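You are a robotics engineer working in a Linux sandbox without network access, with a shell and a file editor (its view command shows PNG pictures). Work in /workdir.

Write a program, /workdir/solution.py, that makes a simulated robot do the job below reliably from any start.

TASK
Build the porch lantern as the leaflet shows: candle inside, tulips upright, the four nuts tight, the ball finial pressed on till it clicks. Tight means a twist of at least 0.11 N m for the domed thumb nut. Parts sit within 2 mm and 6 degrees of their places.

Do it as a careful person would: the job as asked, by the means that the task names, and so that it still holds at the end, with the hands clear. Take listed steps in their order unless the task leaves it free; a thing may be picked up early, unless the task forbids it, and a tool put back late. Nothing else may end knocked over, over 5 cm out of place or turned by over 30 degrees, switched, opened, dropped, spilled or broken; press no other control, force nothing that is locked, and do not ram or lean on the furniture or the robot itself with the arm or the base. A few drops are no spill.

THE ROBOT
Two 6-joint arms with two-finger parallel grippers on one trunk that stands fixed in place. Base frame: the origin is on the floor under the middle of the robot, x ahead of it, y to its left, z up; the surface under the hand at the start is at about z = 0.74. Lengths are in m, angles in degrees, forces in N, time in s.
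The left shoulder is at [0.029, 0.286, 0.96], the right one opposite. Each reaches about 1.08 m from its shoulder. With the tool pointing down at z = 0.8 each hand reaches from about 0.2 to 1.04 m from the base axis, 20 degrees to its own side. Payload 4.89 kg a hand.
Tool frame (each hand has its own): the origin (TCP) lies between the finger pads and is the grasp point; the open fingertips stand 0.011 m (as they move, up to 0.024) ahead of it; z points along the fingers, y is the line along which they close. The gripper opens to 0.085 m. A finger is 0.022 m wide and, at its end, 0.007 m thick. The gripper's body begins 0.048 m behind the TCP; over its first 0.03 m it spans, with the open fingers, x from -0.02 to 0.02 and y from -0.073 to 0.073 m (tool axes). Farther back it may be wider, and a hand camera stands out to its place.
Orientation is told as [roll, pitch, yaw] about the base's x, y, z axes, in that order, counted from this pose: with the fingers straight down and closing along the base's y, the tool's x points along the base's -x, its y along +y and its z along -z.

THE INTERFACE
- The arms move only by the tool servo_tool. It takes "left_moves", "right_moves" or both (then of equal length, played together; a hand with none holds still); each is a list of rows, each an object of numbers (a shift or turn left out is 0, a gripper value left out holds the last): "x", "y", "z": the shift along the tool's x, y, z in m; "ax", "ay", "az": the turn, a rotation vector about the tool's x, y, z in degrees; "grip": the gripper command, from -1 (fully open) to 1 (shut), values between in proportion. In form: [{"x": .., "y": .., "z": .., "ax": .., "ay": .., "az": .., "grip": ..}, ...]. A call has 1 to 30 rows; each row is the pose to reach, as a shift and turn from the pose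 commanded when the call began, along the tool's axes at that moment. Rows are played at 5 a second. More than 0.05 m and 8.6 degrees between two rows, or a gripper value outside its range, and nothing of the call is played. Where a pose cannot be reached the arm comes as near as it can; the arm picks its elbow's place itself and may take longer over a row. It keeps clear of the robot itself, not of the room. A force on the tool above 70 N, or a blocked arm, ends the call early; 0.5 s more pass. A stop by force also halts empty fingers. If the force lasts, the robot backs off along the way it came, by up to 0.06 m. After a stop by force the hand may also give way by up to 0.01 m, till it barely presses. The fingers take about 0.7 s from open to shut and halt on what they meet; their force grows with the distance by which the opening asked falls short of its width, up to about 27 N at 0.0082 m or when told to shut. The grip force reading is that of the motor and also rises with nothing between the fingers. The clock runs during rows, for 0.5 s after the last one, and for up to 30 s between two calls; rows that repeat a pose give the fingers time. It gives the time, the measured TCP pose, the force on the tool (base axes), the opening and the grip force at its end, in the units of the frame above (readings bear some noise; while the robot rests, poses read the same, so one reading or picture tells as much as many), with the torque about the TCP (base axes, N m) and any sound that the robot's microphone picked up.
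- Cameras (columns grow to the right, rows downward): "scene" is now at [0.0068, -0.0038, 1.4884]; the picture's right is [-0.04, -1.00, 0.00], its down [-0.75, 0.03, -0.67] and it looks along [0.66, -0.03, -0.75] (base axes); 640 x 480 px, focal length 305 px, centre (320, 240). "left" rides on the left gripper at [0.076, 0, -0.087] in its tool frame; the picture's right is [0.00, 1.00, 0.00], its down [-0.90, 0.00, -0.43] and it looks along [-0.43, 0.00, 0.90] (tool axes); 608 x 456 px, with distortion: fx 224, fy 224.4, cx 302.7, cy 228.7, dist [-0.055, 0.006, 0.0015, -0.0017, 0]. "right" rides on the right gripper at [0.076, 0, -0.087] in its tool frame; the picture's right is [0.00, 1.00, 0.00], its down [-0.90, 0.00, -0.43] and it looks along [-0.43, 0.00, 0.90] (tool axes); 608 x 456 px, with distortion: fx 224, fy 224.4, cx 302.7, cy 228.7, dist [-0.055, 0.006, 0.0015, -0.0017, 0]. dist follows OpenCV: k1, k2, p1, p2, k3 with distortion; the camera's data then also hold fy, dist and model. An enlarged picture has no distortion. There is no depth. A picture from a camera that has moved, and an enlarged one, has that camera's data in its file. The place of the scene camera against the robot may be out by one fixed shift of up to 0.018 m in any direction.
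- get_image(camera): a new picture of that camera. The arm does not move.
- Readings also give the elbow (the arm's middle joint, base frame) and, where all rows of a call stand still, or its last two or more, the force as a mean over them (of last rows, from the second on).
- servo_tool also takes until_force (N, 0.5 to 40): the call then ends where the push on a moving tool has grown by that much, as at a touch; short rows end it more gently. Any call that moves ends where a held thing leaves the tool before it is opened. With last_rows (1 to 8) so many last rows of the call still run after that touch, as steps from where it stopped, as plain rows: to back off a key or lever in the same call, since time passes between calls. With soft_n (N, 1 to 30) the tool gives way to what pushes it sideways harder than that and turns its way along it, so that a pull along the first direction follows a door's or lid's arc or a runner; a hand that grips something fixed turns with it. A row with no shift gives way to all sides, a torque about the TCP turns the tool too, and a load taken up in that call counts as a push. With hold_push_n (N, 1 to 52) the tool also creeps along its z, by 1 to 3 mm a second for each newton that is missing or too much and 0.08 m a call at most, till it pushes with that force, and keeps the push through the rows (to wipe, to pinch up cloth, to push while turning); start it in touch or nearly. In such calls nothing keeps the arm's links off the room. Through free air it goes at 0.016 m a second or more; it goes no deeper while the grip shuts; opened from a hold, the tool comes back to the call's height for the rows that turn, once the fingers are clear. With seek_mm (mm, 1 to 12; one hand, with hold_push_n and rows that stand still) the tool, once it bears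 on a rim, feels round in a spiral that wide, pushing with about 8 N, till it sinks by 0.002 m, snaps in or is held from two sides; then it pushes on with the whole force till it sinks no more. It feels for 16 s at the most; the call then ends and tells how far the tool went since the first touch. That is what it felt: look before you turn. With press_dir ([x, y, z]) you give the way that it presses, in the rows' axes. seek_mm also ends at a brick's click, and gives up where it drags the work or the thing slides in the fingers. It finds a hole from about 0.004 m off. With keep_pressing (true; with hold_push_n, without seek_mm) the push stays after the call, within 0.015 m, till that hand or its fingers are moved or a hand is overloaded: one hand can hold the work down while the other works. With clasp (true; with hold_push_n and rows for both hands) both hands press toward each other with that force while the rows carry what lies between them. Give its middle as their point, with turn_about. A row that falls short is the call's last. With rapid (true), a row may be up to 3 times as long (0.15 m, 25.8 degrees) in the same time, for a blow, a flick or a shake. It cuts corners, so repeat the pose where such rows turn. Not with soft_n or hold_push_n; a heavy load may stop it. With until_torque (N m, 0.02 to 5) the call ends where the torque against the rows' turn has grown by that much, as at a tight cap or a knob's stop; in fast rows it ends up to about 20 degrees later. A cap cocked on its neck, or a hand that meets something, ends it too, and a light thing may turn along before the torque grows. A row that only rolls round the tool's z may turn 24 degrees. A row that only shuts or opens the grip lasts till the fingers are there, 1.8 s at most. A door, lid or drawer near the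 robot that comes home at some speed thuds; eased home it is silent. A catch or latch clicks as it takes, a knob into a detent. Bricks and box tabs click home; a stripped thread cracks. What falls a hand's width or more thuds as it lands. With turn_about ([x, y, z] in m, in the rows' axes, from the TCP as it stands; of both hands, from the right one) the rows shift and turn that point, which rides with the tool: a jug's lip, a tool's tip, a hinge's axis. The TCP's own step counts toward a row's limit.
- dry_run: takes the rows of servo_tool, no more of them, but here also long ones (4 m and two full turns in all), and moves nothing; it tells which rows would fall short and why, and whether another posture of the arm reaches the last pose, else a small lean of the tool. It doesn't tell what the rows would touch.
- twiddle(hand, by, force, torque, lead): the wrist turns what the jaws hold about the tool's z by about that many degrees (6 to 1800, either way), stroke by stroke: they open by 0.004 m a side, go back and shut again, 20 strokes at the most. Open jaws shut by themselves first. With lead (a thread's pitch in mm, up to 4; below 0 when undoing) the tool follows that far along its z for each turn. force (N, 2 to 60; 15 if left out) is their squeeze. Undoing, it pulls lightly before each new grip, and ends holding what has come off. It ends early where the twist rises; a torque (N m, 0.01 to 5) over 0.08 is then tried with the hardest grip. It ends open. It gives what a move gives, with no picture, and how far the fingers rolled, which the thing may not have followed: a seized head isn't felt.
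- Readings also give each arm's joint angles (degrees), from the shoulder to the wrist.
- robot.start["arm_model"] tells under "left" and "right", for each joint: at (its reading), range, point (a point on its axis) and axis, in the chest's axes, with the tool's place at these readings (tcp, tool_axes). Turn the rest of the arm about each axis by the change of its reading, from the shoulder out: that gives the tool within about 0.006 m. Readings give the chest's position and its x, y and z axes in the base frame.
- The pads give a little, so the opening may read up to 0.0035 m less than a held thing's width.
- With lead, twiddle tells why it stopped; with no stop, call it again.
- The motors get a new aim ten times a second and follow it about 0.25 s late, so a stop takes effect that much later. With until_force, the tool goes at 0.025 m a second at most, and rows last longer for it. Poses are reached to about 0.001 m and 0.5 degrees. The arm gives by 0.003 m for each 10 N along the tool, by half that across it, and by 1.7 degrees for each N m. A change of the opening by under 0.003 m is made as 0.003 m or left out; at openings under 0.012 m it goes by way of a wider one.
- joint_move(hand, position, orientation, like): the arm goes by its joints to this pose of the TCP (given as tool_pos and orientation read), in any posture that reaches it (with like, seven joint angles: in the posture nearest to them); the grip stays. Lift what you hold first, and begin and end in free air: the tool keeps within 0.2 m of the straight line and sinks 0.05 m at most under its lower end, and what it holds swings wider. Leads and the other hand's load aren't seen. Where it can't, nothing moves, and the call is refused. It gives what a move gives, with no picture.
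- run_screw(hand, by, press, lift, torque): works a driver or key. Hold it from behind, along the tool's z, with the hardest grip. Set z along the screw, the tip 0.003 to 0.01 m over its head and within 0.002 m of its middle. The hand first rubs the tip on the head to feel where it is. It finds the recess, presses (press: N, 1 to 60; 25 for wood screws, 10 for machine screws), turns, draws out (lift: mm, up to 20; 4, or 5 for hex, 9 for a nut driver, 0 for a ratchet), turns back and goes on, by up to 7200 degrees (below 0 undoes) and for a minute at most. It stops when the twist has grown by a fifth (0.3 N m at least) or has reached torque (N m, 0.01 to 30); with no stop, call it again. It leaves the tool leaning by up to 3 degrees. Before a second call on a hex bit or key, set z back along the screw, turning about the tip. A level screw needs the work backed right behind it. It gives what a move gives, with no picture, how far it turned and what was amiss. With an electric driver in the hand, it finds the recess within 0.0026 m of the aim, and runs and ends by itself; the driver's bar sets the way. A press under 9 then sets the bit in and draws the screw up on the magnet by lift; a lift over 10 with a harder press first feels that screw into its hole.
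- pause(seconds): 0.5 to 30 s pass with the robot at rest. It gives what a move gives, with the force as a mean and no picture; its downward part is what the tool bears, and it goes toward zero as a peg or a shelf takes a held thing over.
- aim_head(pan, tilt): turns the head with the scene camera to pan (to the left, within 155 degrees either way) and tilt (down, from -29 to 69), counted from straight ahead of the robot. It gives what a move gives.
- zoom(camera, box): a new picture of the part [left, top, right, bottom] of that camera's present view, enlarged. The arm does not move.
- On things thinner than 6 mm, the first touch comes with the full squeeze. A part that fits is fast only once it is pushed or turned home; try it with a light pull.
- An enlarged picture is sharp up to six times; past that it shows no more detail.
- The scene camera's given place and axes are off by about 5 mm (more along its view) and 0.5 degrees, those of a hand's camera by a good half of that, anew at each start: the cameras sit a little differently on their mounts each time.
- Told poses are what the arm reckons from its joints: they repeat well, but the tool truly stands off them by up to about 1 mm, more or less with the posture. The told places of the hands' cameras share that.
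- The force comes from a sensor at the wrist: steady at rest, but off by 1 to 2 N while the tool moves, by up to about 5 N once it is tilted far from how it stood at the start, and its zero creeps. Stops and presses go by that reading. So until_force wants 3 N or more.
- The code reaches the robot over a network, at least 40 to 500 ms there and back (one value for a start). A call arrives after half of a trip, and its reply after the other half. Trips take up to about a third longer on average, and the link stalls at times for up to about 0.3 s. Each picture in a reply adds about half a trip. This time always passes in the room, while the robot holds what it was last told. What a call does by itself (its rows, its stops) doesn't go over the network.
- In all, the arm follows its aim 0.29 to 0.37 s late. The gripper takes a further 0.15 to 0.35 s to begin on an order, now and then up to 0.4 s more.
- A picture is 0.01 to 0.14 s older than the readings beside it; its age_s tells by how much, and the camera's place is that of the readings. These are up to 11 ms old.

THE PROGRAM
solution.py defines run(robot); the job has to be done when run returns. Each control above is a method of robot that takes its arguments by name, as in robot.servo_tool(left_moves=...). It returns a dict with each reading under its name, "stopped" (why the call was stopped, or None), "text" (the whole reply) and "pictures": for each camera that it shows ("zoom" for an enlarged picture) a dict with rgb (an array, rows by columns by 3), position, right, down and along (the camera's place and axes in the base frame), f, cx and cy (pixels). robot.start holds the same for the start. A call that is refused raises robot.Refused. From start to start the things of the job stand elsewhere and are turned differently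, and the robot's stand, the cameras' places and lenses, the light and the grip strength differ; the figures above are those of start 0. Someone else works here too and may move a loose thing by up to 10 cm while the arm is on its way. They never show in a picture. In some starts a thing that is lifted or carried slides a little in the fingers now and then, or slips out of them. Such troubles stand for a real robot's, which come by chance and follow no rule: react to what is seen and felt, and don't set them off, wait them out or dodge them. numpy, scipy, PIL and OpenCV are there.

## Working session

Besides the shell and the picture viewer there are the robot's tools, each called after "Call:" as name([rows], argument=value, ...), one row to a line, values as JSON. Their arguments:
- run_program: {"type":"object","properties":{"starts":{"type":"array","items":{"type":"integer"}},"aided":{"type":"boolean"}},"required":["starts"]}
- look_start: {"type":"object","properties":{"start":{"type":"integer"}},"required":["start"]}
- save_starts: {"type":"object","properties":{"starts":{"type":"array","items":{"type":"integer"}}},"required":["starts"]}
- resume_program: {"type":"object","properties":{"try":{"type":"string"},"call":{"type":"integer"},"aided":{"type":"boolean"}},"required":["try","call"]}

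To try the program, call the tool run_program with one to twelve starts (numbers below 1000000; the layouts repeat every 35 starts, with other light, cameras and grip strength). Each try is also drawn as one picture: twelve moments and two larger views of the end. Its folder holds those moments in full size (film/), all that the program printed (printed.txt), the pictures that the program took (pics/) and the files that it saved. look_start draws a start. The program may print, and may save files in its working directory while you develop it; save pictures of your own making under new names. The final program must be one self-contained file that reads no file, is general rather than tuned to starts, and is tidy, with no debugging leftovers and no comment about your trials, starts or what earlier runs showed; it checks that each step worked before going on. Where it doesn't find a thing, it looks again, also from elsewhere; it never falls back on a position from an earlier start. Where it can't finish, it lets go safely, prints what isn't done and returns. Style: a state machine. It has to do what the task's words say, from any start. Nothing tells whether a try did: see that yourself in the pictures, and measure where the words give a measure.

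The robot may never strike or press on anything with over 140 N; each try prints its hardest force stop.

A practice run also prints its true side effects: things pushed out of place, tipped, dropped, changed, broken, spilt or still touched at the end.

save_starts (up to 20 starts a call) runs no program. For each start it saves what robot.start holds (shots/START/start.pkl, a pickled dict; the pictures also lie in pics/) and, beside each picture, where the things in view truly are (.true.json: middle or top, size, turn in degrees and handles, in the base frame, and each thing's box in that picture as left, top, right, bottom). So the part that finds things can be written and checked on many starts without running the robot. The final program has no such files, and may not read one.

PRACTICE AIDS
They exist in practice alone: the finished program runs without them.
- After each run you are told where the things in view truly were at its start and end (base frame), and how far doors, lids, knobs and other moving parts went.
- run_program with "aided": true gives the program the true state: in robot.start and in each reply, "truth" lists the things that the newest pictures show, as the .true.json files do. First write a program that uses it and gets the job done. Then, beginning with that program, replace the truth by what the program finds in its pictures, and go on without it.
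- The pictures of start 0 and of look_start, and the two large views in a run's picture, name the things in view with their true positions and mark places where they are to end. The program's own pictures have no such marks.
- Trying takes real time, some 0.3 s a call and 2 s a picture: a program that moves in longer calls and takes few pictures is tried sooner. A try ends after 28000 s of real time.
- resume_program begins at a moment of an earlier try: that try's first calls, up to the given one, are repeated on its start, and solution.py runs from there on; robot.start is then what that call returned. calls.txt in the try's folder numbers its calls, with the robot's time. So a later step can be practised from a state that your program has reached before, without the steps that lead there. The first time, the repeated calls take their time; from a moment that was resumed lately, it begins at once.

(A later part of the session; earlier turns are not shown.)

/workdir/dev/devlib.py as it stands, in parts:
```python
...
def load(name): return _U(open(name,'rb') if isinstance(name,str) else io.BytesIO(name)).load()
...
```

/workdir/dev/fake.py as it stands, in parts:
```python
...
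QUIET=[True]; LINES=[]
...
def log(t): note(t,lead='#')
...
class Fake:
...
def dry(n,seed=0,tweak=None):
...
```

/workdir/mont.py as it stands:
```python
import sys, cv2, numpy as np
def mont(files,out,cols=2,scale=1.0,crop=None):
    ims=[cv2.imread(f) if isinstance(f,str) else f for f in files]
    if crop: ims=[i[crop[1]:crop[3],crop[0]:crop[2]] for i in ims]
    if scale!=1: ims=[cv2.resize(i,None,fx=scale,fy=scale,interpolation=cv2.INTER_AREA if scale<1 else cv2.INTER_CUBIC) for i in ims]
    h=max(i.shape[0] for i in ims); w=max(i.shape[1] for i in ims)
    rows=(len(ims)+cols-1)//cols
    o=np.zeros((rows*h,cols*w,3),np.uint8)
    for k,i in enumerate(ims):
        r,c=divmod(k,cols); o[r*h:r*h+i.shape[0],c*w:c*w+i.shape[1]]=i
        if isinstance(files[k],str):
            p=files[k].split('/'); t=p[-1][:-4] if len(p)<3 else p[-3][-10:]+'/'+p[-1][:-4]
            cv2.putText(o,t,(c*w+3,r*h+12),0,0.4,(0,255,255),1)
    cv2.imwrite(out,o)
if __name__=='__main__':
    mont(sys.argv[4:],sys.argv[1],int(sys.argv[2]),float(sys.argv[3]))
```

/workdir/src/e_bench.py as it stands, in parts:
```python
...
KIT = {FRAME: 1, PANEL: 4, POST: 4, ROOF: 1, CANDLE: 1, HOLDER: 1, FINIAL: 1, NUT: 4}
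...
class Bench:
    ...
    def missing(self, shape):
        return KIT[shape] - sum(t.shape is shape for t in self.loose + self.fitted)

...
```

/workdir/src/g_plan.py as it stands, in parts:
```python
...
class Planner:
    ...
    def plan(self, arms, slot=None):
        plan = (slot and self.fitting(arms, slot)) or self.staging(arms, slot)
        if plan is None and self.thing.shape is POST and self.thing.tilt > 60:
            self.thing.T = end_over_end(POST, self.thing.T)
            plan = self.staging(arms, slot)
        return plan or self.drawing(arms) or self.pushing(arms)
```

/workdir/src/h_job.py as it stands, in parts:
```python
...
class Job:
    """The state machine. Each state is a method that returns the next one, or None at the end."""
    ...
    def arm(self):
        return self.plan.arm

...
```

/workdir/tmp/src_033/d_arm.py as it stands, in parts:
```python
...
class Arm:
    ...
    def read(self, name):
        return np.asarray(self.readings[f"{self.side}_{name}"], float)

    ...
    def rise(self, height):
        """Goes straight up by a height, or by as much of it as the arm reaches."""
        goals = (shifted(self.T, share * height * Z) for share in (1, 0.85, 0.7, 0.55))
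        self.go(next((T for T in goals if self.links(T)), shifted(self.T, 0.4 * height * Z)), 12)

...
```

```bash
cd /workdir/dev; cat > y2.py <<'E'
exec(open("/workdir/dev/off.py").read())
import warnings; warnings.simplefilter('ignore')
for n in (25,2):
    seen={}
    for c in ('scene','left','right'):
        for t in json.load(open(f'/workdir/shots/{n}/pics/000_{c}.true.json'))['things']: seen[(t['name'],tuple(t['centre']))]=t
    for t in seen.values():
        if 'nut' in t['name'] or 'finial' in t['name']: print(n,{k:v for k,v in t.items() if k!='box'})
E
python3 y2.py; ls ../runs/035_start25 | head -30; grep -n "found a\|plan " ../runs/035_start25/log.txt | grep -A0 -i "nut\|finial\|stage" | cut -c1-200; echo; grep -n "found a\|plan " ../runs/035_start37/log.txt | grep -i "nut\|finial\|stage" | cut -c1-200; cat devlib.py
```

```text
25 {'name': 'domed thumb nut', 'centre': [0.276, 0.084, 0.747], 'size': [0.016, 0.016, 0.021], 'yaw': 113.0, 'tilt': 90, 'foot_top_z': [0.737, 0.758]}
25 {'name': 'domed thumb nut', 'centre': [0.568, 0.254, 0.756], 'size': [0.016, 0.016, 0.021], 'yaw': -10.0, 'tilt': 90, 'foot_top_z': [0.746, 0.767]}
25 {'name': 'domed thumb nut', 'centre': [0.273, 0.369, 0.747], 'size': [0.016, 0.016, 0.021], 'yaw': 174.0, 'tilt': 90, 'foot_top_z': [0.737, 0.758]}
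2 {'name': 'domed thumb nut', 'centre': [0.296, 0.272, 0.756], 'size': [0.016, 0.016, 0.021], 'yaw': 41.0, 'tilt': 90, 'foot_top_z': [0.746, 0.767]}
2 {'name': 'domed thumb nut', 'centre': [0.389, 0.071, 0.756], 'size': [0.016, 0.016, 0.021], 'yaw': -14.0, 'tilt': 90, 'foot_top_z': [0.746, 0.767]}
2 {'name': 'domed thumb nut', 'centre': [0.613, 0.214, 0.748], 'size': [0.016, 0.016, 0.021], 'yaw': 153.0, 'tilt': 90, 'foot_top_z': [0.74, 0.756]}
calls.txt
ck0046_choose.pkl
ck0058_align.pkl
ck0065_insert.pkl
ck0069_choose.pkl
ck0081_align.pkl
ck0088_insert.pkl
ck0092_choose.pkl
ck0105_align.pkl
ck0108_insert.pkl
ck0114_choose.pkl
ck0125_align.pkl
ck0132_insert.pkl
ck0138_choose.pkl
ck0150_align.pkl
ck0157_insert.pkl
ck0163_choose.pkl
ck0174_align.pkl
ck0177_insert.pkl
ck0182_choose.pkl
ck0196_align.pkl
ck0199_insert.pkl
ck0204_choose.pkl
ck0215_align.pkl
ck0218_insert.pkl
ck0223_choose.pkl
ck0234_align.pkl
ck0241_insert.pkl
ck0246_choose.pkl
ck0257_align.pkl
20:  . found a finial [612.5  84.3 754.6] tilt 157.73 merit 0.69
21:  . found a nut [406.7 297.6 756.4] tilt 90.0 merit 0.79
22:  . found a nut [273.  369.8 748.3] tilt 90.0 merit 0.77
23:  . found a nut [566.4 250.6 756.3] tilt 90.0 merit 0.75
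24:  . found a nut [276.   85.2 748.6] tilt 95.9 merit 0.74
--
297:  . plan stage [-19.64   0.    22.19 180.   -62.    -0.  ] [ 263.76   79.88  767.97  180.     28.   -157.57] -88.57
--
349:  . plan stage [-17.44   0.    10.   180.   -90.     0.  ] [ 407.13  296.75  773.76 -180.      0.   -178.76] -101.88
364:  . plan stage [-19.23   0.    24.03 180.   -55.    -0.  ] [ 358.79  255.49  775.55  180.     35.   -150.01] -93.8
--
416:  . plan stage [-19.22   0.    24.03 180.   -55.    -0.  ] [569.14 267.51 775.55 180.    34.99  80.57] -85.47
--
468:  . plan stage [-19.52  -7.11  10.3   90.    -0.   110.  ] [280.59 368.55 767.82 180.   -20.   173.37] -114.8
483:  . plan stage [-19.23   0.    24.03 180.   -55.    -0.  ] [327.15 380.57 775.55 180.    34.99  89.47] -84.21
--
558:  . plan stage [-10.31   0.    -4.6    0.    45.52   0.  ] [615.34  83.29 775.71 180.   -18.   141.16] -196.13
569:  . plan stage [-10.55  -0.    -4.51  -0.   -46.11 180.  ] [615.1   28.87 775.71 180.    18.   -38.46] -194.57
580:  . plan stage [-17.46   0.     8.42   0.    60.     0.  ] [592.86   8.04 775.71 180.   -30.85 141.6 ] -118.98
595:  . plan stage [-15.99   0.    29.7  180.   -55.    -0.  ] [ 564.4  -162.72  775.81  180.     28.5   -31.26] -86.95

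20:  . found a finial [573.  -77.1 758.7] tilt 83.49 merit 0.66
21:  . found a nut [389.3  71.1 756.7] tilt 89.99 merit 0.77
22:  . found a nut [294.8 272.9 752.4] tilt 63.98 merit 0.75
23:  . found a nut [314.4 195.3 756.8] tilt 90.01 merit 0.7
24:  . found a nut [612.6 213.8 748.7] tilt 90.0 merit 0.67
29:  . plan stage [-19.28  -5.27  10.3  -90.     0.   -57.  ] [384.15  72.18 776.05 180.    33.   166.1 ] -199.25
308:  . plan stage [-19.23   0.    24.03 180.   -55.    -0.  ] [305.26 261.3  776.01 180.    34.99 -48.61] -84.45
360:  . plan stage [-19.23   0.    24.03 180.   -55.    -0.  ] [327.78 194.09 776.01 180.    35.    -2.52] -97.64
412:  . plan stage [-17.44   0.    10.    -0.    90.     0.  ] [364.08  95.21 774.2  180.    -0.01  76.55] -110.88
427:  . plan stage [-19.25   0.    24.03 180.   -55.    -0.  ] [368.17 117.13 776.01 180.    35.    29.95] -85.65
479:  . plan stage [-19.56   0.    -1.29   0.   -60.   180.  ] [623.25 208.55 768.34 180.   -30.   152.65] -111.47
494:  . found a nut [436.6 226.9 756.8] tilt 90.0 merit 0.83
499:  . plan stage [-19.25   0.    24.03 180.   -55.    -0.  ] [ 425.31  218.48  776.01 -180.     35.   -141.89] -86.25
514:  . found a nut [427.7 242.7 756.8] tilt 90.0 merit 0.89
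519:  . plan stage [-19.24   0.    24.03 180.   -55.    -0.  ] [440.42 247.76 776.01 180.    34.99  22.84] -85.4
594:  . plan stage [-15.28   0.    18.5  180.   -90.     0.  ] [576.07 -77.51 774.29 180.    -6.52 -12.2 ] -104.55
609:  . plan stage [-16.    0.   29.7 180.  -55.   -0. ] [ 545.24 -111.67  776.26  180.     28.5  -119.22] -86.4
import warnings; warnings.simplefilter('ignore')
import pickle,time as _time,copyreg,io,base64,zlib,traceback
_SH={s.name:s for s in (BASE,HOLDER,CANDLE,POST,PANEL,FRAME,NUT,ROOF,FINIAL,MAT,LEAFLET)}
class _P(pickle.Pickler):
    def persistent_id(self,o):
        if isinstance(o,Shape) and _SH.get(o.name) is o: return ('shape',o.name)
        if isinstance(o,list) and o and isinstance(o[0],Solid):
            for k,v in STANDS.items():
                if v is o: return ('stand',k.name)
        if o is _ROBOT[0] and o is not None: return ('robot',)
        if isinstance(o,type) and globals().get(o.__name__) is o: return ('cls',o.__name__)
        if isinstance(o,View): return ('view',{k:(v if k!='cache' else {}) for k,v in o.__dict__.items()})
        if isinstance(o,np.ndarray) and o.dtype==np.uint8 and o.ndim==3: return ('img',cv2.imencode('.jpg',o,[1,98,cv2.IMWRITE_JPEG_SAMPLING_FACTOR,cv2.IMWRITE_JPEG_SAMPLING_FACTOR_444])[1].tobytes() if _KEEP[0] else o.shape)
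class _U(pickle.Unpickler):
    def persistent_load(self,p):
        if p[0]=='shape': return _SH[p[1]]
        if p[0]=='stand': return STANDS[_SH[p[1]]]
        if p[0]=='robot': return _ROBOT[0]
        if p[0]=='cls': return globals()[p[1]]
        if p[0]=='img': return cv2.imdecode(np.frombuffer(p[1],np.uint8),1) if isinstance(p[1],bytes) else np.zeros(p[1],np.uint8)
        if p[0]=='view':
            v=View.__new__(View); v.cast=np.zeros(3,np.float32); v.__dict__.update(p[1]); return v
_ROBOT=[None]; _KEEP=[True]
def dump(o,name,images=True):
    _KEEP[0]=images
    with open(name,'wb') as f: _P(f).dump(o)
def load(name): return _U(open(name,'rb') if isinstance(name,str) else io.BytesIO(name)).load()
def desc(T): return np.r_[T[:3,3],Rotation.from_matrix(T[:3,:3]).as_euler('xyz',degrees=True)].round(2)
np.set_printoptions(precision=2,suppress=True,linewidth=200)
_LOG=[]
def note(*a,lead='  .'):
    text=' '.join([lead]+[str(round(float(x),2) if isinstance(x,float) else (tuple(round(float(v),2) for v in x) if isinstance(x,tuple) else x)) for x in a])
    if _ROBOT[0] is None: print(text); return
    with open('log.txt','a') as f: f.write(text+'\n')
def log(text):
    note(text,lead='#')
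    if _ROBOT[0] is not None and not text.startswith(('found','fitted','the nut stands')): print(text[:150])
_N=[0]; _KEPT=[]
def keep(views,items,others=()):
    if _ROBOT[0] is None: return
    for v in views:
        im=v.rgb[:,:,::-1].copy()
        for sh,T in items:
            for p in outline(v,sh,T,others)[1]: cv2.circle(im,(int(round(p[0]*16)),int(round(p[1]*16))),12,(255,0,255),-1,cv2.LINE_AA,4)
        cv2.imwrite(f'k{_N[0]:03d}_{items[0][0].name}.jpg',im); dump((v,items,others),f'k{_N[0]:03d}.pkl'); _N[0]+=1
class Counting:
    def __init__(s,r): s.r=r; s.start=r.start; s.Refused=r.Refused; s.n=0; s.last={}
    def __getattr__(s,name):
        f=getattr(s.r,name)
        def g(**k):
            s.n+=1; out=f(**k); s.last=out
            extra={k:v for k,v in out.items() if not k.startswith(('left','right','chest','head','text','truth','pictures','time','stopped','fingers rolled','strokes')) and 'times' not in k}
            if extra: note('EXTRA',name,extra)
            return out
        return g
def drive(robot,until=None,ckpt=None,patch=None):
    robot=Counting(robot); _ROBOT[0]=robot
    if ckpt:
        job,name,robot.n,_N[0]=load(zlib.decompress(base64.b64decode(ckpt))); state=getattr(job,name)
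        if patch: patch(job)
    else: job=Job(robot); state=job.survey
    while state:
        note(f'[{robot.n} t={job.station.readings["time"]:.0f} k{_N[0]}] {state.__name__}',job.slot.shape.name if job.slot else '',job.plan.arm.side if job.plan else '',lead='')
        if state.__name__ in('choose','align','insert','tighten','run_down','press','set_down','recover'): 
            job.station.readings.pop('pictures',None); job.station.readings.pop('truth',None)
            dump((job,state.__name__,robot.n,_N[0]),f'ck{robot.n:04d}_{state.__name__}.pkl',False)
        if until and until(job,state): break
        try: state=job.advance(state) if hasattr(job,'advance') else state()
        except Trouble as e: log(f'TROUBLE {e}'); break
    return job
def revive(robot):
    robot=Counting(robot); _ROBOT[0]=robot
    job,name,robot.n,_N[0]=load(zlib.decompress(base64.b64decode(CKPT))); return job
```

```bash
cd /workdir/dev; cat > y3.py <<'E'
"""dry run from the real surveys"""
exec(open("/workdir/dev/fake.py").read().split("if __name__")[0])
import warnings,re; warnings.simplefilter('ignore')
def surveys():
    out={}
    for d in sorted(glob.glob('/workdir/runs/0*_start*')):
        r=int(os.path.basename(d)[:3]); n=int(d.split('start')[-1])
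        cs=sorted(glob.glob(d+'/ck*_choose.pkl'))
        if r>=28 and cs and int(os.path.basename(cs[0])[2:6])<75: out[n%35]=cs[0]
    return out
SV=surveys()
def layout(n,job,rng):
    j=load(SV[n])[0]; b=job.bench; o=j.bench
    b.mat,b.leaflet,b.base,b.fixtures,b.loose=o.mat,o.leaflet,o.base,o.fixtures,o.loose
    miss=[s.name for s in KIT if b.missing(s)]
    if miss: print('missing',miss)
_F=Fake.__init__
def _init(s,n): _F(s,n if os.path.exists(f'/workdir/shots/{n}') else 0); 
Fake.__init__=_init
def push(self):
    log('PUSHED'); self.plan.thing.T=self.plan.goal; self.arm.rise(50); return self.choose
Job.push=push
if sys.argv[1]=='list': print({k:v.split('/')[-2] for k,v in sorted(SV.items())})
else:
    if sys.argv[1]=='v': QUIET[0]=False; sys.argv.pop(1)
    for a in sys.argv[1:]: dry(int(a))
E
python3 y3.py list; ls ../shots | tr '\n' ' '; (OMP_NUM_THREADS=1 python3 y3.py 25 29 &) ; OMP_NUM_THREADS=1 python3 y3.py 2 31; sleep 8
```

```text
{0: '032_start105', 1: '029_start71', 2: '035_start37', 3: '030_start38', 4: '035_start39', 5: '035_start40', 6: '029_start76', 7: '029_start77', 8: '032_start113', 9: '030_start44', 10: '032_start10', 11: '035_start46', 12: '036_start47', 13: '036_start48', 14: '030_start14', 15: '036_start50', 16: '032_start16', 17: '036_start52', 18: '036_start53', 19: '036_start54', 20: '036_start55', 21: '036_start56', 22: '037_start57', 23: '037_start58', 24: '037_start59', 25: '035_start60', 26: '037_start61', 27: '037_start62', 28: '037_start63', 29: '035_start64', 30: '037_start65', 31: '035_start66'}
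0 1 10 11 12 13 14 15 16 17 18 19 2 20 21 22 23 24 25 26 27 28 29 3 30 31 32 33 34 4 5 6 7 8 9 2 | 0 | base | [388. -53.  71.] | rows | 4105 | grasps | 25 | 31s | # the lantern is built
25 | 0 | base | [476.  94.  10.] | rows | 4189 | grasps | 26 | 34s |  [442] leave holder left |  [604] leave holder left | # the lantern is built
31 | 0 | base | [732.  -4.  -3.] | rows | 3894 | grasps | 23 | 28s | # the lantern is built
missing ['finial']
29 | 0 | base | [381.   6. -10.] | rows | 4288 | grasps | 21 | 32s |  [464] leave holder left | # not done: finial
```

```bash
cd /workdir/dev; (OMP_NUM_THREADS=1 python3 y3.py 0 1 3 4 5 6 7 8 9 10 11 12 13 14 > /tmp/y3a.txt 2>&1 &); (OMP_NUM_THREADS=1 python3 y3.py 15 16 17 18 19 20 21 22 23 24 26 27 28 30 > /tmp/y3b.txt 2>&1 &); cat w7.py; cat s1.py; python3 w7.py 037 | cut -c1-220 | head -70; grep -c '\] push ' ../runs/037*/log.txt
```

```text
exec(open("/workdir/dev/off.py").read())
class Stress(Job): pass
import re,collections
for d in sorted(glob.glob(f'/workdir/runs/{sys.argv[1]}_*')):
    L=open(d+'/log.txt').read().splitlines(); last=0; call=0
    for i,l in enumerate(L):
        m=re.match(r' \[(\d+) t=\d+ k(\d+)',l)
        if m: call,k=map(int,m.groups())
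        if l.startswith('## TRIAL'):
            p=l.split()
            if p[4]=='False' or float(p[5])>=2.5:
                seg=L[last:i]; msgs=collections.Counter(x[2:60] for x in seg if x.startswith('# '))
                f=[x for x in seg if 'found a '+p[2] in x or 'measure '+p[2] in x]
                cks=[c for c in sorted(glob.glob(d+'/ck*_choose.pkl')) if int(os.path.basename(c)[2:6])<=call]
                info=''
                for c in cks[::-1][:6]:
                    job=load(c)[0]; b=job.bench; sp=job.spots.get(_SH[p[2]]); ths=[t for t in b.loose if t.shape.name==p[2]]
                    if ths:
                        th=min(ths,key=lambda t:norm(t.middle-sp)) if sp is not None else ths[0]; B=Bodies([(th.shape.solids,th.T)])
                        near=sorted((round(B.clearance(Bodies([x]),60)),next((k for k,v in (('rack',PANEL_RACK),('peg',POST_PEG),('rest',FRAME_RESTS),*((s.name,s.solids) for s in _SH.values())) if v is x[0]),'?')) for x in b.things(th))[:2]
                        info=f'{os.path.basename(c)[:6]} mat{apply(inverse(b.mat),th.middle).round()} tilt {th.tilt:.0f} {near}'; break
                print(d[-2:],*p[2:],'k',k,info,dict(msgs),'draws',sum('] draw' in x for x in seg))
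            last=i
"stress: takes round parts again and again and drops them at the mat's edge or close by other things"
LIMIT=globals().get('LIMIT',2600)
def log(text): note(text,lead='#')
class Stress(Job):
    def setup(s,seed):
        s.rng=np.random.default_rng(seed); s.phase=0; s.queue=[HOLDER,CANDLE]; s.spots={}; s.bad=[]; s.results=[]; s.troubles=0; s.how={}
        s.slots={st[0].shape:st[0] for st in leaflet_order()}
    def done(s,ok,shape):
        tag=s.how.get(shape,'laid'); s.results.append((shape.name,ok,s.setbacks)); note('TRIAL',shape.name,tag,ok,s.setbacks,lead='##')
        if not ok or s.setbacks>=2.5: print('ok but' if ok else 'FAIL',shape.name,tag,'call',s.station.arms[0].robot.n,s.setbacks)
        s.queue.pop(0); s.setbacks=s.hunts=0; s.station.unbar()
    def choose(s):
        b=s.bench
        if s.station.readings['time']>LIMIT: return s.finish
        if s.phase==0 and not s.queue: s.phase=1
        if s.phase==1:
            s.steps=[x for x in s.steps if x]
            if s.setbacks>5 or s.hunts>1:
                sh=s.steps.pop(0)[0].shape; print('FAIL building',sh.name,s.how.get(sh),s.station.arms[0].robot.n); KIT[sh]-=b.missing(sh); s.setbacks=s.hunts=0; b.lost=[]
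            if s.steps[0][0].shape is not NUT: return Job.choose(s)
            s.phase=2; s.queue=[FINIAL,NUT,ROOF]+[FINIAL,NUT,NUT,FINIAL,NUT,ROOF]*9
        if not s.queue: return s.finish
        shape=s.queue[0]; s.slot=s.slots[shape]; s.plan=None
        things=[t for t in b.loose if t.shape is shape and all(norm(t.middle-p)>15 for p in s.bad)]
        spot=s.spots.get(shape); thing=min(things,key=lambda t:norm(t.middle-spot),default=None) if spot is not None else (things or [None])[0]
        if s.setbacks>5 or (s.hunts>=1 and b.missing(shape)) or (not things and not b.missing(shape)):
            s.done(False,shape); b.lost=[]; s.spots.pop(shape,None); s.how.pop(shape,None)
            if b.missing(shape): KIT[shape]-=b.missing(shape)
            elif thing: s.bad.append(thing.middle)
            if shape is not NUT or len(things)<2: s.queue=[q for q in s.queue if q is not shape]
            return s.choose
        if b.lost or b.missing(shape): return s.hunt
        s.plan=Planner(s.station,thing).plan(s.station.arms,s.slot); s.spots[shape]=thing.middle
        if not s.plan:
            s.station.unbar(); b.lose(thing); s.setbacks+=2; raise Trouble(f'no way to take a {shape.name}')
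        return s.locate
    def leave(s):
        s.spots[s.arm.held.shape]=apply(s.plan.goal,s.arm.held.shape.middle); return Job.leave(s)
    def push(s):
        s.spots[s.plan.thing.shape]=apply(s.plan.goal,s.plan.thing.shape.middle); return Job.push(s)
    def carry(s):
        if s.phase==1: return Job.carry(s)
        b,arm,rng=s.bench,s.arm,s.rng; shape=arm.held.shape; planner,grip=s.planner(); r=shape.radius*(0.8 if shape in SMALL else 0.85)
        things=Bodies(b.things())
        for attempt in range(3000):
            if attempt%600==0: edge=rng.random()<(0.3 if shape in SMALL else 0.7)
            p=np.array([rng.uniform(-175,185),rng.uniform(-400,400),0]); out=np.max(np.abs(p[:2])-MAT_HALF)
            if edge and not -3<out<r*0.7: continue
            if p[0]<-150: continue
            tilt=0 if shape not in SMALL else rng.choice([50,62,70])
            G=shifted(resting(shape,tilt,rng.uniform(0,360)),apply(b.mat,p)+rng.choice([1,1,6,14] if tilt else [1])*Z)
            room=Bodies([(shape.solids,G)]).clearance(things,30)
            if room<5 or (not edge and room>14): continue
            if planner.puts(arm,grip,[G]): break
        else: raise Trouble('no stress spot')
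        above=lambda h:shifted(G,h*Z)@inverse(arm.held.T)
        s.station.travel(arm,above(25)); arm.go(above(0),8); s.done(True,shape); s.let_go()
        s.how[shape]=('edge%.0f'%out) if edge else 'near%.0f'%room; note('SCATTER',shape.name,s.how[shape],apply(G,shape.middle),lead='##')
        s.spots[shape]=apply(G,shape.middle); b.lose(Thing(shape,G))
        return s.hunt
    def report(s):
        print(len(s.results),'trials,',sum(not r[1] for r in s.results),'failed')
_Job=Job
def run(robot):
    seed=int(abs(robot.start['right_tool_pos'][0])*1e4)+int(robot.start['pictures']['scene']['rgb'].sum()%1000)
    global Job
    def make(r):
        global Job
        Job=_Job; j=Stress(r); j.setup(seed); return j
    if not globals().get('CKPT'): Job=make
    drive(robot,ckpt=globals().get('CKPT'))
57 nut edge6 True 3.0 k 164 ck0557 mat[-60. 269.  10.] tilt 0 [(60, 'base'), (60, 'candle')] {'grasp: the fingers met something on the way to the nut': 1} draws 0
57 nut near10 False 6 k 212 ck0714 mat[-136.  309.    8.] tilt 90 [(60, 'base'), (60, 'candle')] {'choose: no way to take a nut': 2} draws 0
58 finial near13 True 2.5 k 154 ck0491 mat[-119.  135.   14.] tilt 0 [(53, 'nut'), (60, 'base')] {'carry: no stress spot': 2} draws 0
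59 finial laid True 4.0 k 159 ck0482 mat[-89. 172.  15.] tilt 168 [(22, 'nut'), (60, 'base')] {'fitted a holder': 1, 'fitted a candle': 1, 'fitted a post': 4, 'fitted a panel': 4, 'fitted a frame': 1, 'carry: the right a
59 nut near7 True 2.5 k 200 ck0629 mat[ -75. -271.   10.] tilt 0 [(60, 'base'), (60, 'candle')] {'locate: the nut is not where it was': 2} draws 0
62 nut near9 True 3.5 k 185 ck0591 mat[-60.  70.  10.] tilt 0 [(42, 'nut'), (51, 'base')] {'the finial is gone from its place': 1, 'locate: the nut is not where it was': 1, 'approach: the nut is not where it was': 1} dra
62 finial edge5 True 3.0 k 235 ck0803 mat[-104.  210.   14.] tilt 0 [(60, 'base'), (60, 'candle')] {'grasp: the fingers met something on the way to the finial': 2} draws 0
63 nut edge4 False 6 k 155 ck0504 mat[-140.  -66.    8.] tilt 90 [(17, 'finial'), (60, 'base')] {'choose: no way to take a nut': 2} draws 0
63 nut edge-1 False 3 k 201 ck0670 mat[-139.   24.    8.] tilt 90 [(60, 'base'), (60, 'candle')] {'set_down: the left arm stopped in row 7 (left hand): the h': 1, 'hunt: no clear way for the left arm': 2} draws 0
63 nut near6 False 6 k 225 ck0750 mat[-186.  229.    0.] tilt 90 [(60, 'base'), (60, 'candle')] {'choose: no way to take a nut': 2} draws 0
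65 nut edge-2 True 4.0 k 249 ck0882 mat[-120.  284.   10.] tilt 0 [(60, 'base'), (60, 'candle')] {'carry: the left arm stopped in row 23 (left hand): the hel': 1, 'carry: the right arm stopped in row 4 (right hand): the 
65 finial edge5 True 4.0 k 276 ck0979 mat[-89. 165.  14.] tilt 0 [(60, 'base'), (60, 'candle')] {'grasp: the fingers met something on the way to the finial': 1} draws 0
../runs/037_start57/log.txt:2
../runs/037_start58/log.txt:0
../runs/037_start59/log.txt:2
../runs/037_start61/log.txt:0
../runs/037_start62/log.txt:1
../runs/037_start63/log.txt:0
../runs/037_start65/log.txt:2
```

```bash
cd /workdir/runs; grep -n -B12 -A14 '\] push ' 037_start57/log.txt | cut -c1-170 | grep -v "verify" | head -70; echo ======; grep -n "hunt: no clear way" -B22 -A6 037_start63/log.txt | grep -v verify | cut -c1-200 | head -60
```

```text
522-  . found a nut [722.3 349.4 748.7] tilt 90.0 merit 0.8
523- [499 t=1178 k147] choose nut left
524- [499 t=1178 k147] locate nut left
525-  . measure nut [712.28 352.23 748.66  -0.    89.1  -14.32] 0.79 0.98 72
526- [501 t=1184 k148] approach nut left
527-  . plan stage [-27.69 -27.04  13.54 -93.61  75.59 -93.49] [ 718.29  322.79  776.56  180.      0.   -179.94] -292.35
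528-  . measure nut [ 711.84  352.36  748.46 -180.     87.56  165.79] 0.72 0.99 163
529- [504 t=1193 k149] grasp nut left
530-  . free [-0.35 -0.14  0.12 -0.17 -0.13 -0.01]
531: [507 t=1202 k149] push nut left
532- [509 t=1206 k149] choose nut left
533- [509 t=1206 k149] hunt nut 
539-  . found a nut [722.4 371.8 748.7] tilt 90.0 merit 0.81
540- [513 t=1215 k151] choose nut 
541- [513 t=1215 k151] locate nut left
542-  . measure nut [ 711.59  372.84  748.71 -180.     90.    172.6 ] 0.82 0.96 86
543- [515 t=1222 k152] approach nut left
544-  . plan stage [ -19.51    7.1    10.3   -90.      0.   -110.  ] [ 722.72  378.56  768.22 -180.    -20.    -97.4 ] -118.51
545-  . measure nut [711.54 372.77 748.73  -0.    90.    -7.01] 0.83 0.95 151
--
1065-  . found a finial [742.1 275.3 758.6] tilt 83.51 merit 0.77
1066- [1023 t=2471 k293] choose finial left
1067- [1023 t=2471 k293] locate nut left
1068-  . measure nut [ 756.46  196.84  751.22  180.     79.54 -122.85] 0.84 0.98 86
1069- [1025 t=2478 k294] approach nut left
1070-  . plan stage [-22.63  17.62 -19.88  77.36 -33.93  97.14] [733.28 193.43 777.09 180.     0.   112.56] -293.35
1071-  . measure nut [ 756.74  197.09  749.99  180.     79.09 -122.14] 0.72 0.98 163
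1072- [1028 t=2487 k295] grasp nut left
1073-  . free [-0.45  0.18  0.52 -0.24  0.04  0.06]
1074: [1030 t=2495 k295] push nut left
1075- [1032 t=2503 k295] choose nut left
1076- [1032 t=2503 k295] hunt nut 
1081-  . found a nut [838.3 231.9 748.7] tilt 89.99 merit 0.77
1082- [1036 t=2512 k297] choose nut 
1083- [1036 t=2512 k297] locate nut left
1084-  . measure nut [829.27 227.06 748.74   0.    90.    29.4 ] 0.82 1.0 71
1085- [1039 t=2523 k298] approach nut left
1086-  . plan stage [-17.44   0.    10.    -0.    90.     0.  ] [ 837.98  231.97  766.18 -180.      0.   -150.6 ] -111.78
1087-  . measure nut [ 829.03  226.98  748.51 -180.     89.99 -151.08] 0.71 0.99 157
1088- [1042 t=2531 k299] grasp nut left
======
713-  . found a finial [ 666.3 -310.3  750.1] tilt 83.5 merit 0.77
714- [656 t=1571 k198] choose finial right
715- [656 t=1571 k198] locate nut left
716-  . measure nut [ 361.52 -308.78  748.67 -180.     87.79   59.58] 0.81 1.0 79
717- [659 t=1586 k199] approach nut left
718-  . plan stage [-20.06   0.    20.39 180.   -68.    -0.  ] [ 350.81 -327.02  767.92  180.     24.21 -120.42] -113.26
719-  . measure nut [ 361.64 -309.12  747.8   180.     89.35   59.49] 0.71 1.0 165
720- [661 t=1593 k200] grasp nut left
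721-  . free [-0.06  0.59 -0.49 -0.    0.25 -0.01]
722-  . grasp 43.7 14.8 16.2 [-0.8  2.1  2. ] [-0.02  0.54 -0.62 -0.36 -0.15  0.09]
723- [665 t=1602 k200] lift nut left
724-  . held  [0.12 0.5  0.13 0.   0.76 0.01] 0.87 0.85 46 0.87 0.9
725- [667 t=1604 k201] set_down nut left
726-# set_down: the left arm stopped in row 7 (left hand): the held thing left the tool; the commanded pose is now the measured one
727-  . 
728- [668 t=1606 k201] recover nut left
729- [670 t=1611 k201] choose nut 
730- [670 t=1611 k201] hunt nut 
731-  . FELL SHORT False [ 351.9 -304.5  950.6  166.9   25.6 -144.6] [ 480.    519.13 1078.98  180.      0.    180.  ]
732:# hunt: no clear way for the left arm
733-  . 
734- [670 t=1611 k201] recover nut 
735- [670 t=1611 k201] choose nut 
736- [670 t=1611 k201] hunt nut 
737-  . FELL SHORT False [ 351.9 -304.5  950.6  166.9   25.6 -144.6] [ 480.    519.13 1078.98  180.      0.    180.  ]
738:# hunt: no clear way for the left arm
739-  . 
740- [670 t=1611 k201] recover nut 
741- [670 t=1611 k201] choose nut 
742-## TRIAL nut edge-1 False 3
743- [670 t=1611 k201] choose nut 
744- [670 t=1611 k201] locate nut left
```

```bash
cd /workdir; cat src/d_arm.py; cat dev/w8.py
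```

```text
# ---------------------------------------------------------------- the arms

class Trouble(Exception):
    """A step did not work out; the state machine recovers and tries again."""


DOWN = np.diag([-1.0, 1.0, -1.0])
WIDE = 85.0
DETOURS = np.random.default_rng(0).normal(0, (20, 18, 22, 22, 15, 0), (50, 6))     # offsets of the joints


def upright(yaw):
    """Tool axes with the fingers straight down."""
    return turn(Z, yaw) @ DOWN


def fingertip(opening):
    """How far the fingertips stand ahead of the TCP."""
    return float(np.sqrt(57.5 ** 2 - (opening / 2 - 5.5) ** 2)) - 33.0


def prism(half_width, section):
    return Solid([(x, y, z) for x in (-half_width, half_width) for y, z in section])


HAND = [Solid(np.r_[rectangle(20, 18, -48), rectangle(21, 38, -70),
                    circle(42, -88, count=8), circle(41, -160, count=8)]),
        box((-58, -30), (-19, 19), (-126, -81)), box((30, 75), (-8, 8), (-129, -100)),
        box((60, 102), (-16, 16), (-124, -79))]
PLINTH = [box((-300, 160), (-600, 600), (0, 788))]
WRIST = [Solid(np.r_[circle(42, -160, count=8), circle(42, -300, count=8)])]


@lru_cache(maxsize=None)
def fingers(opening):
    """The bodies of both fingers in the tool's frame, at an opening in whole mm."""
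    y, tip = opening / 2, fingertip(opening)
    ky, kz = np.interp(opening, (0, 45, 85), (57, 63, 63)), np.interp(opening, (0, 45, 85), (-67, -79, -90))
    pieces = [(11, [(y, tip), (y + 7.5, tip), (y + 7.5, tip - 38), (y, tip - 38)]),
              (8, [(y + 7, tip - 5), (y + 14.5, tip - 8), (y + 14.5, tip - 38), (y + 7, tip - 38)]),
              (14, [(y + 1, tip - 40), (y + 14, tip - 37), (y + 32, tip - 45), (y + 33, tip - 56), (y + 1, tip - 50)]),
              (20, [(y + 1, tip - 44), (y + 14, tip - 42), (20, -85), (6, -80)]),
              (14, [(y + 19, tip - 51), (y + 33, tip - 49), (ky + 7, kz + 3), (ky, kz - 8), (ky - 8, kz - 3)])]
    return [prism(half, [(side * a, b) for a, b in points]) for half, points in pieces for side in (-1, 1)]


@lru_cache(maxsize=None)
def tube(radius, start, end):
    return [Solid(np.r_[circle(radius, start, count=8), circle(radius, end, count=8)])]


class Chain:
    """An arm's joints, and the way to reach a pose in the posture that it starts in."""

    def __init__(self, start, side):
        model, used = start["arm_model"][side], [0, 1, 3, 4, 5, 6]
        chest = pose(1000 * np.array(start["chest position"]), np.array(start["chest axes"]).T)
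        self.at, self.ranges = np.array(model["at"])[used], np.array(model["range"])[used]
        self.points = apply(chest, 1000 * np.array(model["point"])[used])
        self.axes = unit(np.array(model["axis"])[used] @ chest[:3, :3].T)
        self.tool = chest @ pose(1000 * np.array(model["tcp"]), np.array(model["tool_axes"]).T)
        self.length = (self.tool[:3, 3] - self.points[4]) @ self.tool[:3, 2]
        self.roll_sense = np.sign(self.axes[5] @ self.tool[:3, 2])

    def solve(self, T):
        """Joint angles and the arm's bodies, from the wrist back to the foot, for a tool pose; None out of reach."""
        (foot, shoulder, elbow, wrist, _, _), (up, n, _, _, bend, _) = self.points, self.axes
        home = self.tool[:3, 3] - self.length * self.tool[:3, 2]
        goal = T[:3, 3] - self.length * T[:3, 2]
        aside, radius = (home - foot) @ n, norm(cross(goal - foot, up))
        if radius < abs(aside) + 50:
            return None
        slant = np.degrees(np.arccos(aside / radius)) * np.sign(signed_angle(n, home - foot, up))
        pan = wrap(signed_angle(n, goal - foot, up) - slant)
        panned = turn(up, pan)
        goal, R = foot + panned.T @ (goal - foot), panned.T @ T[:3, :3]
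        new_bend = unit(cross(n, R[:, 2])) * np.sign(cross(n, self.tool[:3, 2]) @ bend)
        knuckle = goal - ((home - wrist) @ bend) * new_bend
        upper, fore, span = (v - (v @ n) * n for v in (elbow - shoulder, wrist - elbow, knuckle - shoulder))
        cosine = (span @ span - upper @ upper - fore @ fore) / (2 * norm(upper) * norm(fore))
        if abs(cosine) > 0.97:
            return None
        was = signed_angle(upper, fore, n)
        flex = np.degrees(np.arccos(cosine)) * np.sign(was) - was
        lift = signed_angle(upper + turn(n, flex) @ fore, span, n)
        pitch = signed_angle(bend, new_bend, n)
        carried = turn(n, pitch) @ self.tool[:3, :3]
        sway = signed_angle(carried[:, 2], R[:, 2], new_bend)
        roll = signed_angle(turn(new_bend, sway) @ carried[:, 0], R[:, 0], R[:, 2]) * self.roll_sense
        senses = [1, 1, np.sign(self.axes[2] @ n), np.sign(self.axes[3] @ n), 1, 1]
        angles = self.at + np.array([pan, lift, flex, pitch - lift - flex, sway, roll]) * senses
        angles[5] = wrap(angles[5])
        elbow = shoulder + turn(n, lift) @ upper + ((wrist - shoulder) @ n) * n
        wrist = knuckle + ((wrist - knuckle) @ n) * n
        inner = shoulder + turn(n, lift) @ upper
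        links = []
        for a, b, radius, beyond in ((knuckle, goal, 44, 62), (wrist, knuckle, 44, 62), (wrist, elbow, 48, 45),
                                     (elbow, inner, 64, 52), (shoulder, inner, 65, 0), (shoulder, foot, 77, 77)):
            place = pose(foot + panned @ (a - foot), panned @ swing(Z, b - a))
            links.append((tube(radius, -beyond, round(norm(b - a))), place))
        return angles, links + [(tube(85, -400, 80), pose(foot))]

    def tool_at(self, angles):
        T = self.tool
        for point, axis, angle in zip(self.points[::-1], self.axes[::-1], (angles - self.at)[::-1]):
            R = turn(axis, angle)
            T = pose(point - R @ point, R) @ T
        return T

    def sweep(self, first, last):
        """Tool poses, one row apart, as the joints go evenly from the first angles to the last."""
        shares = np.linspace(0, 1, 25)
        marks = [self.tool_at(first + share * (last - first)) for share in shares]
        rows = np.cumsum([1e-9] + [max(np.divide(gap(a, b), (40, 7))) + 1e-9 for a, b in zip(marks, marks[1:])])
        shares = np.interp(np.linspace(0, rows[-1], math.ceil(rows[-1]) + 1)[1:], rows, shares)
        return [self.tool_at(first + share * (last - first)) for share in shares]

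    def allows(self, angles, margin=8.0):
        return bool(np.all((angles > self.ranges[:, 0] + margin) & (angles < self.ranges[:, 1] - margin))
                    and 22 < angles[4] < 158)


class Arm:
    def __init__(self, robot, readings, side):
        self.robot, self.readings, self.side = robot, readings, side
        self.sign = 1 if side == "left" else -1
        self.chain = Chain(robot.start, side)
        self.lens = lens_of(robot.start["pictures"][side])
        self.mount = inverse(self.T) @ told_pose(self.lens)
        self.correction, self.calibrated = np.eye(4), False
        self.cast = np.zeros(3, np.float32)
        self.home = None        # where it waits while the other arm works
        self.held = None        # a Thing, with its pose in the tool's frame
        self.taken = None       # that pose as it was when the part was gripped, or when it last slid
        self.barred = []        # poses that it has lately failed to get to
        self.heard = ""

    def read(self, name):
        return np.asarray(self.readings[f"{self.side}_{name}"], float)

    @property
    def T(self):
        axes = Rotation.from_euler("xyz", self.read("orientation"), degrees=True).as_matrix() @ DOWN
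        return pose(1000 * self.read("tool_pos"), axes)

    @property
    def opening(self):
        return 1000 * float(self.read("opening"))

    @property
    def force(self):
        return self.read("ft_force")

    @property
    def clicked(self):
        return "snap" in self.heard or "click" in self.heard

    def call(self, name, **arguments):
        try:
            reply = getattr(self.robot, name)(**arguments)
        except self.robot.Refused as refusal:
            raise Trouble(f"{name} was refused: {refusal}")
        self.readings.update(reply)
        self.heard += str(reply.get("heard", ""))
        return reply

    def play(self, poses, opening=None, **options):
        """Runs through tool poses, one per row. Returns why it stopped early, or None."""
        poses = list(poses)
        while poses:
            back, rows = inverse(self.T), []
            while poses and len(rows) < 30:
                step = back @ poses[0]
                twist = rotvec(step[:3, :3])
                if rows and norm(twist) > 150:
                    break
                poses.pop(0)
                rows.append(dict(zip(("x", "y", "z", "ax", "ay", "az"), map(float, np.r_[step[:3, 3] / 1000, twist]))))
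                if opening is not None:
                    rows[-1]["grip"] = float(np.clip(1 - 2 * opening / WIDE, -1, 1))
            reply = self.call("servo_tool", **{f"{self.side}_moves": rows}, **options)
            if reply["stopped"]:
                return reply["stopped"]
            if poses and not np.less(gap(self.T, poses[0]), (49.5, 8.5)).all():
                note("CUT", desc(self.T), desc(poses[0]), reply["text"][-200:])
                break
        return None

    def line(self, goal, step=30.0, start=None):
        start = self.T if start is None else start
        distance, angle = gap(start, goal)
        count = max(1, int(np.ceil(max(distance / step, angle / 7.0))))
        return [blend(start, goal, (k + 1) / count) for k in range(count)]

    def follow(self, poses):
        stop = self.play(poses)
        if stop:
            raise Trouble(f"the {self.side} arm {stop}")

    def go(self, goal, step=30.0):
        """A straight move."""
        self.follow(self.line(goal, step) + [goal])

    def rise(self, height):
        """Goes straight up by a height, or by as much of it as the arm reaches."""
        goals = (shifted(self.T, share * height * Z) for share in (1, 0.85, 0.7, 0.55))
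        self.go(next((T for T in goals if self.links(T)), shifted(self.T, 0.4 * height * Z)), 12)

    def settle(self, goal, tolerance):
        """Comes down on a pose again and again, until the readings agree with it sideways."""
        for _ in range(5):
            self.follow(self.line(shifted(goal, 3 * Z), 12.0) + [goal] * 2)
            if norm((self.T - goal)[:2, 3]) < tolerance:
                return

    def set_opening(self, opening):
        if abs(self.opening - opening) > 1.5 or self.held:
            self.play([self.T] * 3, opening)

    def shut_on(self, width):
        """Shuts the fingers: slowly up to a part's width, then with full force."""
        for opening in (width + 3, 0):
            self.play([self.T] * 3, opening)

    def parts(self, T):
        """All of the arm's bodies at a tool pose."""
        solved = self.chain.solve(T)
        return self.hand(T, self.opening) + (solved[1] if solved else [])

    def links(self, T):
        """The bodies from wrist to elbow at a tool pose; None if the arm can't take it."""
        solved = self.chain.solve(T)
        if solved is None or not self.chain.allows(solved[0]):
            return None
        angles, links = solved
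        if angles[2] > 120 and Bodies(links[:2] + [(HAND + WRIST, T)]).clearance(Bodies(links[4:]), 14, 14) < 14:
            return None
        return links[:4]

    def shuns(self, T):
        return any(distance < 70 and angle < 20 for distance, angle in (gap(T, P) for P in self.barred))

    def hand(self, T, opening):
        return [(fingers(round(opening)) + HAND + WRIST, T)]

    def fits(self, poses, obstacles, margin, droop=0.0):
        """Whether the arm keeps a margin to the obstacles at all the tool poses, even if its load slides down."""
        for T in poses:
            links = self.links(T)
            if links is None:
                return False
            drops = {0, droop} if self.held else ()
            load = [(self.held.shape.solids, shifted(T @ self.held.T, -drop * Z)) for drop in drops]
            if Bodies(self.hand(T, self.opening) + load + links).clearance(obstacles, margin, margin) < margin:
                return False
        return True

    def perches(self, T, top, obstacles, margin, droop):
        """The poses straight over T, up to a height, at which the arm has room to swing away."""
        out, least = [], None
        for rise in np.arange(0, top - T[2, 3], 15):
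            P = shifted(T, rise * Z)
            solved = self.chain.solve(P)
            if solved is None or (out and self.links(P) is None):
                break
            room = Bodies(solved[1][:4]).clearance(obstacles, 4)
            least = room - 2 if least is None else least
            if room < least:
                break
            if self.fits([P], obstacles, margin, droop):
                out.append(P)
        return out

    def crossings(self, ups, overs, height):
        """Ways from one of the first poses to one of the others: direct ones near a height, then roundabout ones."""
        nearest = lambda poses, z: int(np.argmin([abs(T[2, 3] - z) for T in poses]))
        pairs = dict.fromkeys((nearest(ups, height + extra), nearest(overs, height + extra))
                              for extra in (0, 20, 50, 90, 140, 200, 260, -60, -130, -400))
        ends = [(ups[i], overs[j], self.chain.solve(ups[i])[0], self.chain.solve(overs[j])[0]) for i, j in pairs]
        for up, over, first, last in ends:
            yield [up] + self.chain.sweep(first, last)[:-1] + [over]
        for detour, (up, over, first, last) in zip(DETOURS, itertools.cycle(ends)):
            via = (first + last) / 2 + detour
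            if self.chain.allows(via):
                yield [up] + self.chain.sweep(first, via) + self.chain.sweep(via, last)[:-1] + [over]

    def foothold(self, obstacles):
        """The present pose or, if the arm stands at one of its limits there, a pose close by where it doesn't."""
        T = self.T
        inward, plumb = unit((self.chain.points[1] - T[:3, 3]) * (1, 1, 0)), swing(T[:3, 2], -Z) @ T[:3, :3]
        near = (blend(shifted(T, size * way), pose(T[:3, 3] + size * way, plumb), share * size / 100)
                for size, share, way in itertools.product((3, 8, 16, 32), (0, 1), (inward, Z, -inward, -Z)))
        return T if self.links(T) else next((P for P in near if self.fits([P], obstacles, 0.5)), T)

    def route(self, goal, obstacles):
        """A way up, across and down to a pose that keeps as clear of the obstacles as it can."""
        start, height = self.foothold(obstacles), max(self.T[2, 3], goal[2, 3])
        for margin, droop in [(14, 14)] * bool(self.held) + [(14, 0), (6, 0), (2, 0)]:
            ups, overs = (self.perches(T, height + 260, obstacles, margin, droop) for T in (start, goal))
            for way in self.crossings(ups, overs, height) if ups and overs else ():
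                rise = self.line(way[0], 35, start) + way[:1] if way[0][2, 3] > start[2, 3] + 1 else []
                fall = way[-1:] + self.line(goal, 25, way[-1]) if way[-1][2, 3] > goal[2, 3] + 1 else []
                marks = itertools.chain(way, (blend(a, b, 0.5) for a, b in zip(way, way[1:])))
                if self.fits(marks, obstacles, margin, droop) and self.fits(fall, obstacles, 0.5):
                    return self.line(start) + rise + way[1:] + fall + [goal] * 3
        return None

    def travel(self, goal, obstacles):
        """Goes to a pose if there is a clear way to it, and tells whether it got there."""
        route = self.route(goal, obstacles)
        if route:
            self.follow(route)
            distance, angle = gap(self.T, goal)
            if (distance > 2 or angle > 1.5) and distance < 30 and angle < 15:
                self.go(goal)
            if gap(self.T, goal)[0] < 4:
                return True
        note("FELL SHORT", bool(route), desc(self.T), desc(goal))
        self.barred.append(goal)
        return False

    def leaning(self, point, axes, angle):
        """The axes tipped so that the wrist comes nearer to the shoulder, for a longer reach."""
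        return turn(unit(cross(Z, self.chain.points[0] - point)), angle) @ axes

    def look(self, points):
        """An enlarged picture that takes in the given points."""
        picture = zoom_on(self, self.side, self.lens, self.T @ self.mount, points)
        blockers = [(fingers(round(self.opening)) + HAND[:1], self.T, 1.5)]
        tool = pose(self.T[:3, 3], told_pose(picture)[:3, :3] @ self.mount[:3, :3].T)
        view = View(picture, tool @ self.mount, self.correction, blockers, self.cast)
        view.tool = tool
        return view


def lens_of(picture):
    return {"size": picture["rgb"].shape[1::-1], **{k: v for k, v in picture.items() if k != "rgb"}}


def zoom_on(arm, camera, lens, T, points):
    """An enlarged picture of points, by a camera at the pose T."""
    q = apply(inverse(T), np.reshape(points, (-1, 3)))
    xy = np.clip(q[:, :2] / np.maximum(q[:, 2:], 10), -1.6, 1.6)
    k1, k2 = lens.get("dist", (0, 0))[:2]
    r2 = np.sum(xy ** 2, axis=1, keepdims=True)
    pixels = lens["f"] * xy * (1 + k1 * r2 + k2 * r2 ** 2) + (lens["cx"], lens["cy"])
    size = np.array(lens["size"], float)
    low, high = np.clip(pixels.min(axis=0), 0, size), np.clip(pixels.max(axis=0), 0, size)
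    half = size * np.clip(np.max((high - low) / size), 1 / 6, 1) / 2
    middle = np.clip((low + high) / 2, half, size - half)
    edges = [int(round(v)) for v in (*(middle - half), *(middle + half))]
    return arm.call("zoom", camera=camera, box=edges)["pictures"]["zoom"]

exec(open("/workdir/dev/off.py").read())
class Stress(Job): pass
import re
def cases(run):
    out=[]
    for d in sorted(glob.glob(f'/workdir/runs/{run}_*')):
        L=open(d+'/log.txt').read().splitlines(); seen=[]
        for i,l in enumerate(L):
            m=re.match(r' \[(\d+) t=\d+ k(\d+)',l)
            if m: call=int(m.group(1))
            if 'choose: no way to take' in l:
                job=load(d+f'/ck{call:04d}_recover.pkl')[0]
                if not job.bench.lost: continue
                th=job.bench.lost[-1]
                if any(norm(th.middle-p)<8 for p in seen): continue
                seen.append(th.middle); job.bench.lost=[]; job.bench.loose.append(th); out.append((d[-2:]+':%d'%call,job,th))
    return out
def tell(job,th):
    b=job.bench; B=Bodies([(th.shape.solids,th.T)])
    near=sorted((round(B.clearance(Bodies([x]),60)),next((k for k,v in (('rack',PANEL_RACK),('peg',POST_PEG),('rest',FRAME_RESTS),*((s.name,s.solids) for s in _SH.values())) if v is x[0]),'?')) for x in b.things(th))[:2]
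    return f'{th.shape.name} at {th.middle[:2].round()} mat{apply(inverse(b.mat),th.middle).round()} rel{(th.middle-b.base[:3,3])[:2].round()} tilt {th.tilt:.0f} head {th.heading:.0f} {near}'
def chain(job,th):
    ways=[]; slot=job.slots[th.shape] if hasattr(job,'slots') else job.slot
    for k in range(7):
        plan=Planner(job.station,th).plan(job.station.arms,slot)
        if plan is None: return ways+['NONE']
        if plan.slot: return ways+['fit']
        ways.append('push' if not plan.grip.width else 'draw' if plan.drawn else 'tilt%.0f'%Thing(th.shape,plan.goal).tilt); th.T=unspun(th.shape,plan.goal)
    return ways
if __name__=='__main__':
    for name,job,th in cases(sys.argv[1]): print(name,tell(job,th),*chain(job,th))
```

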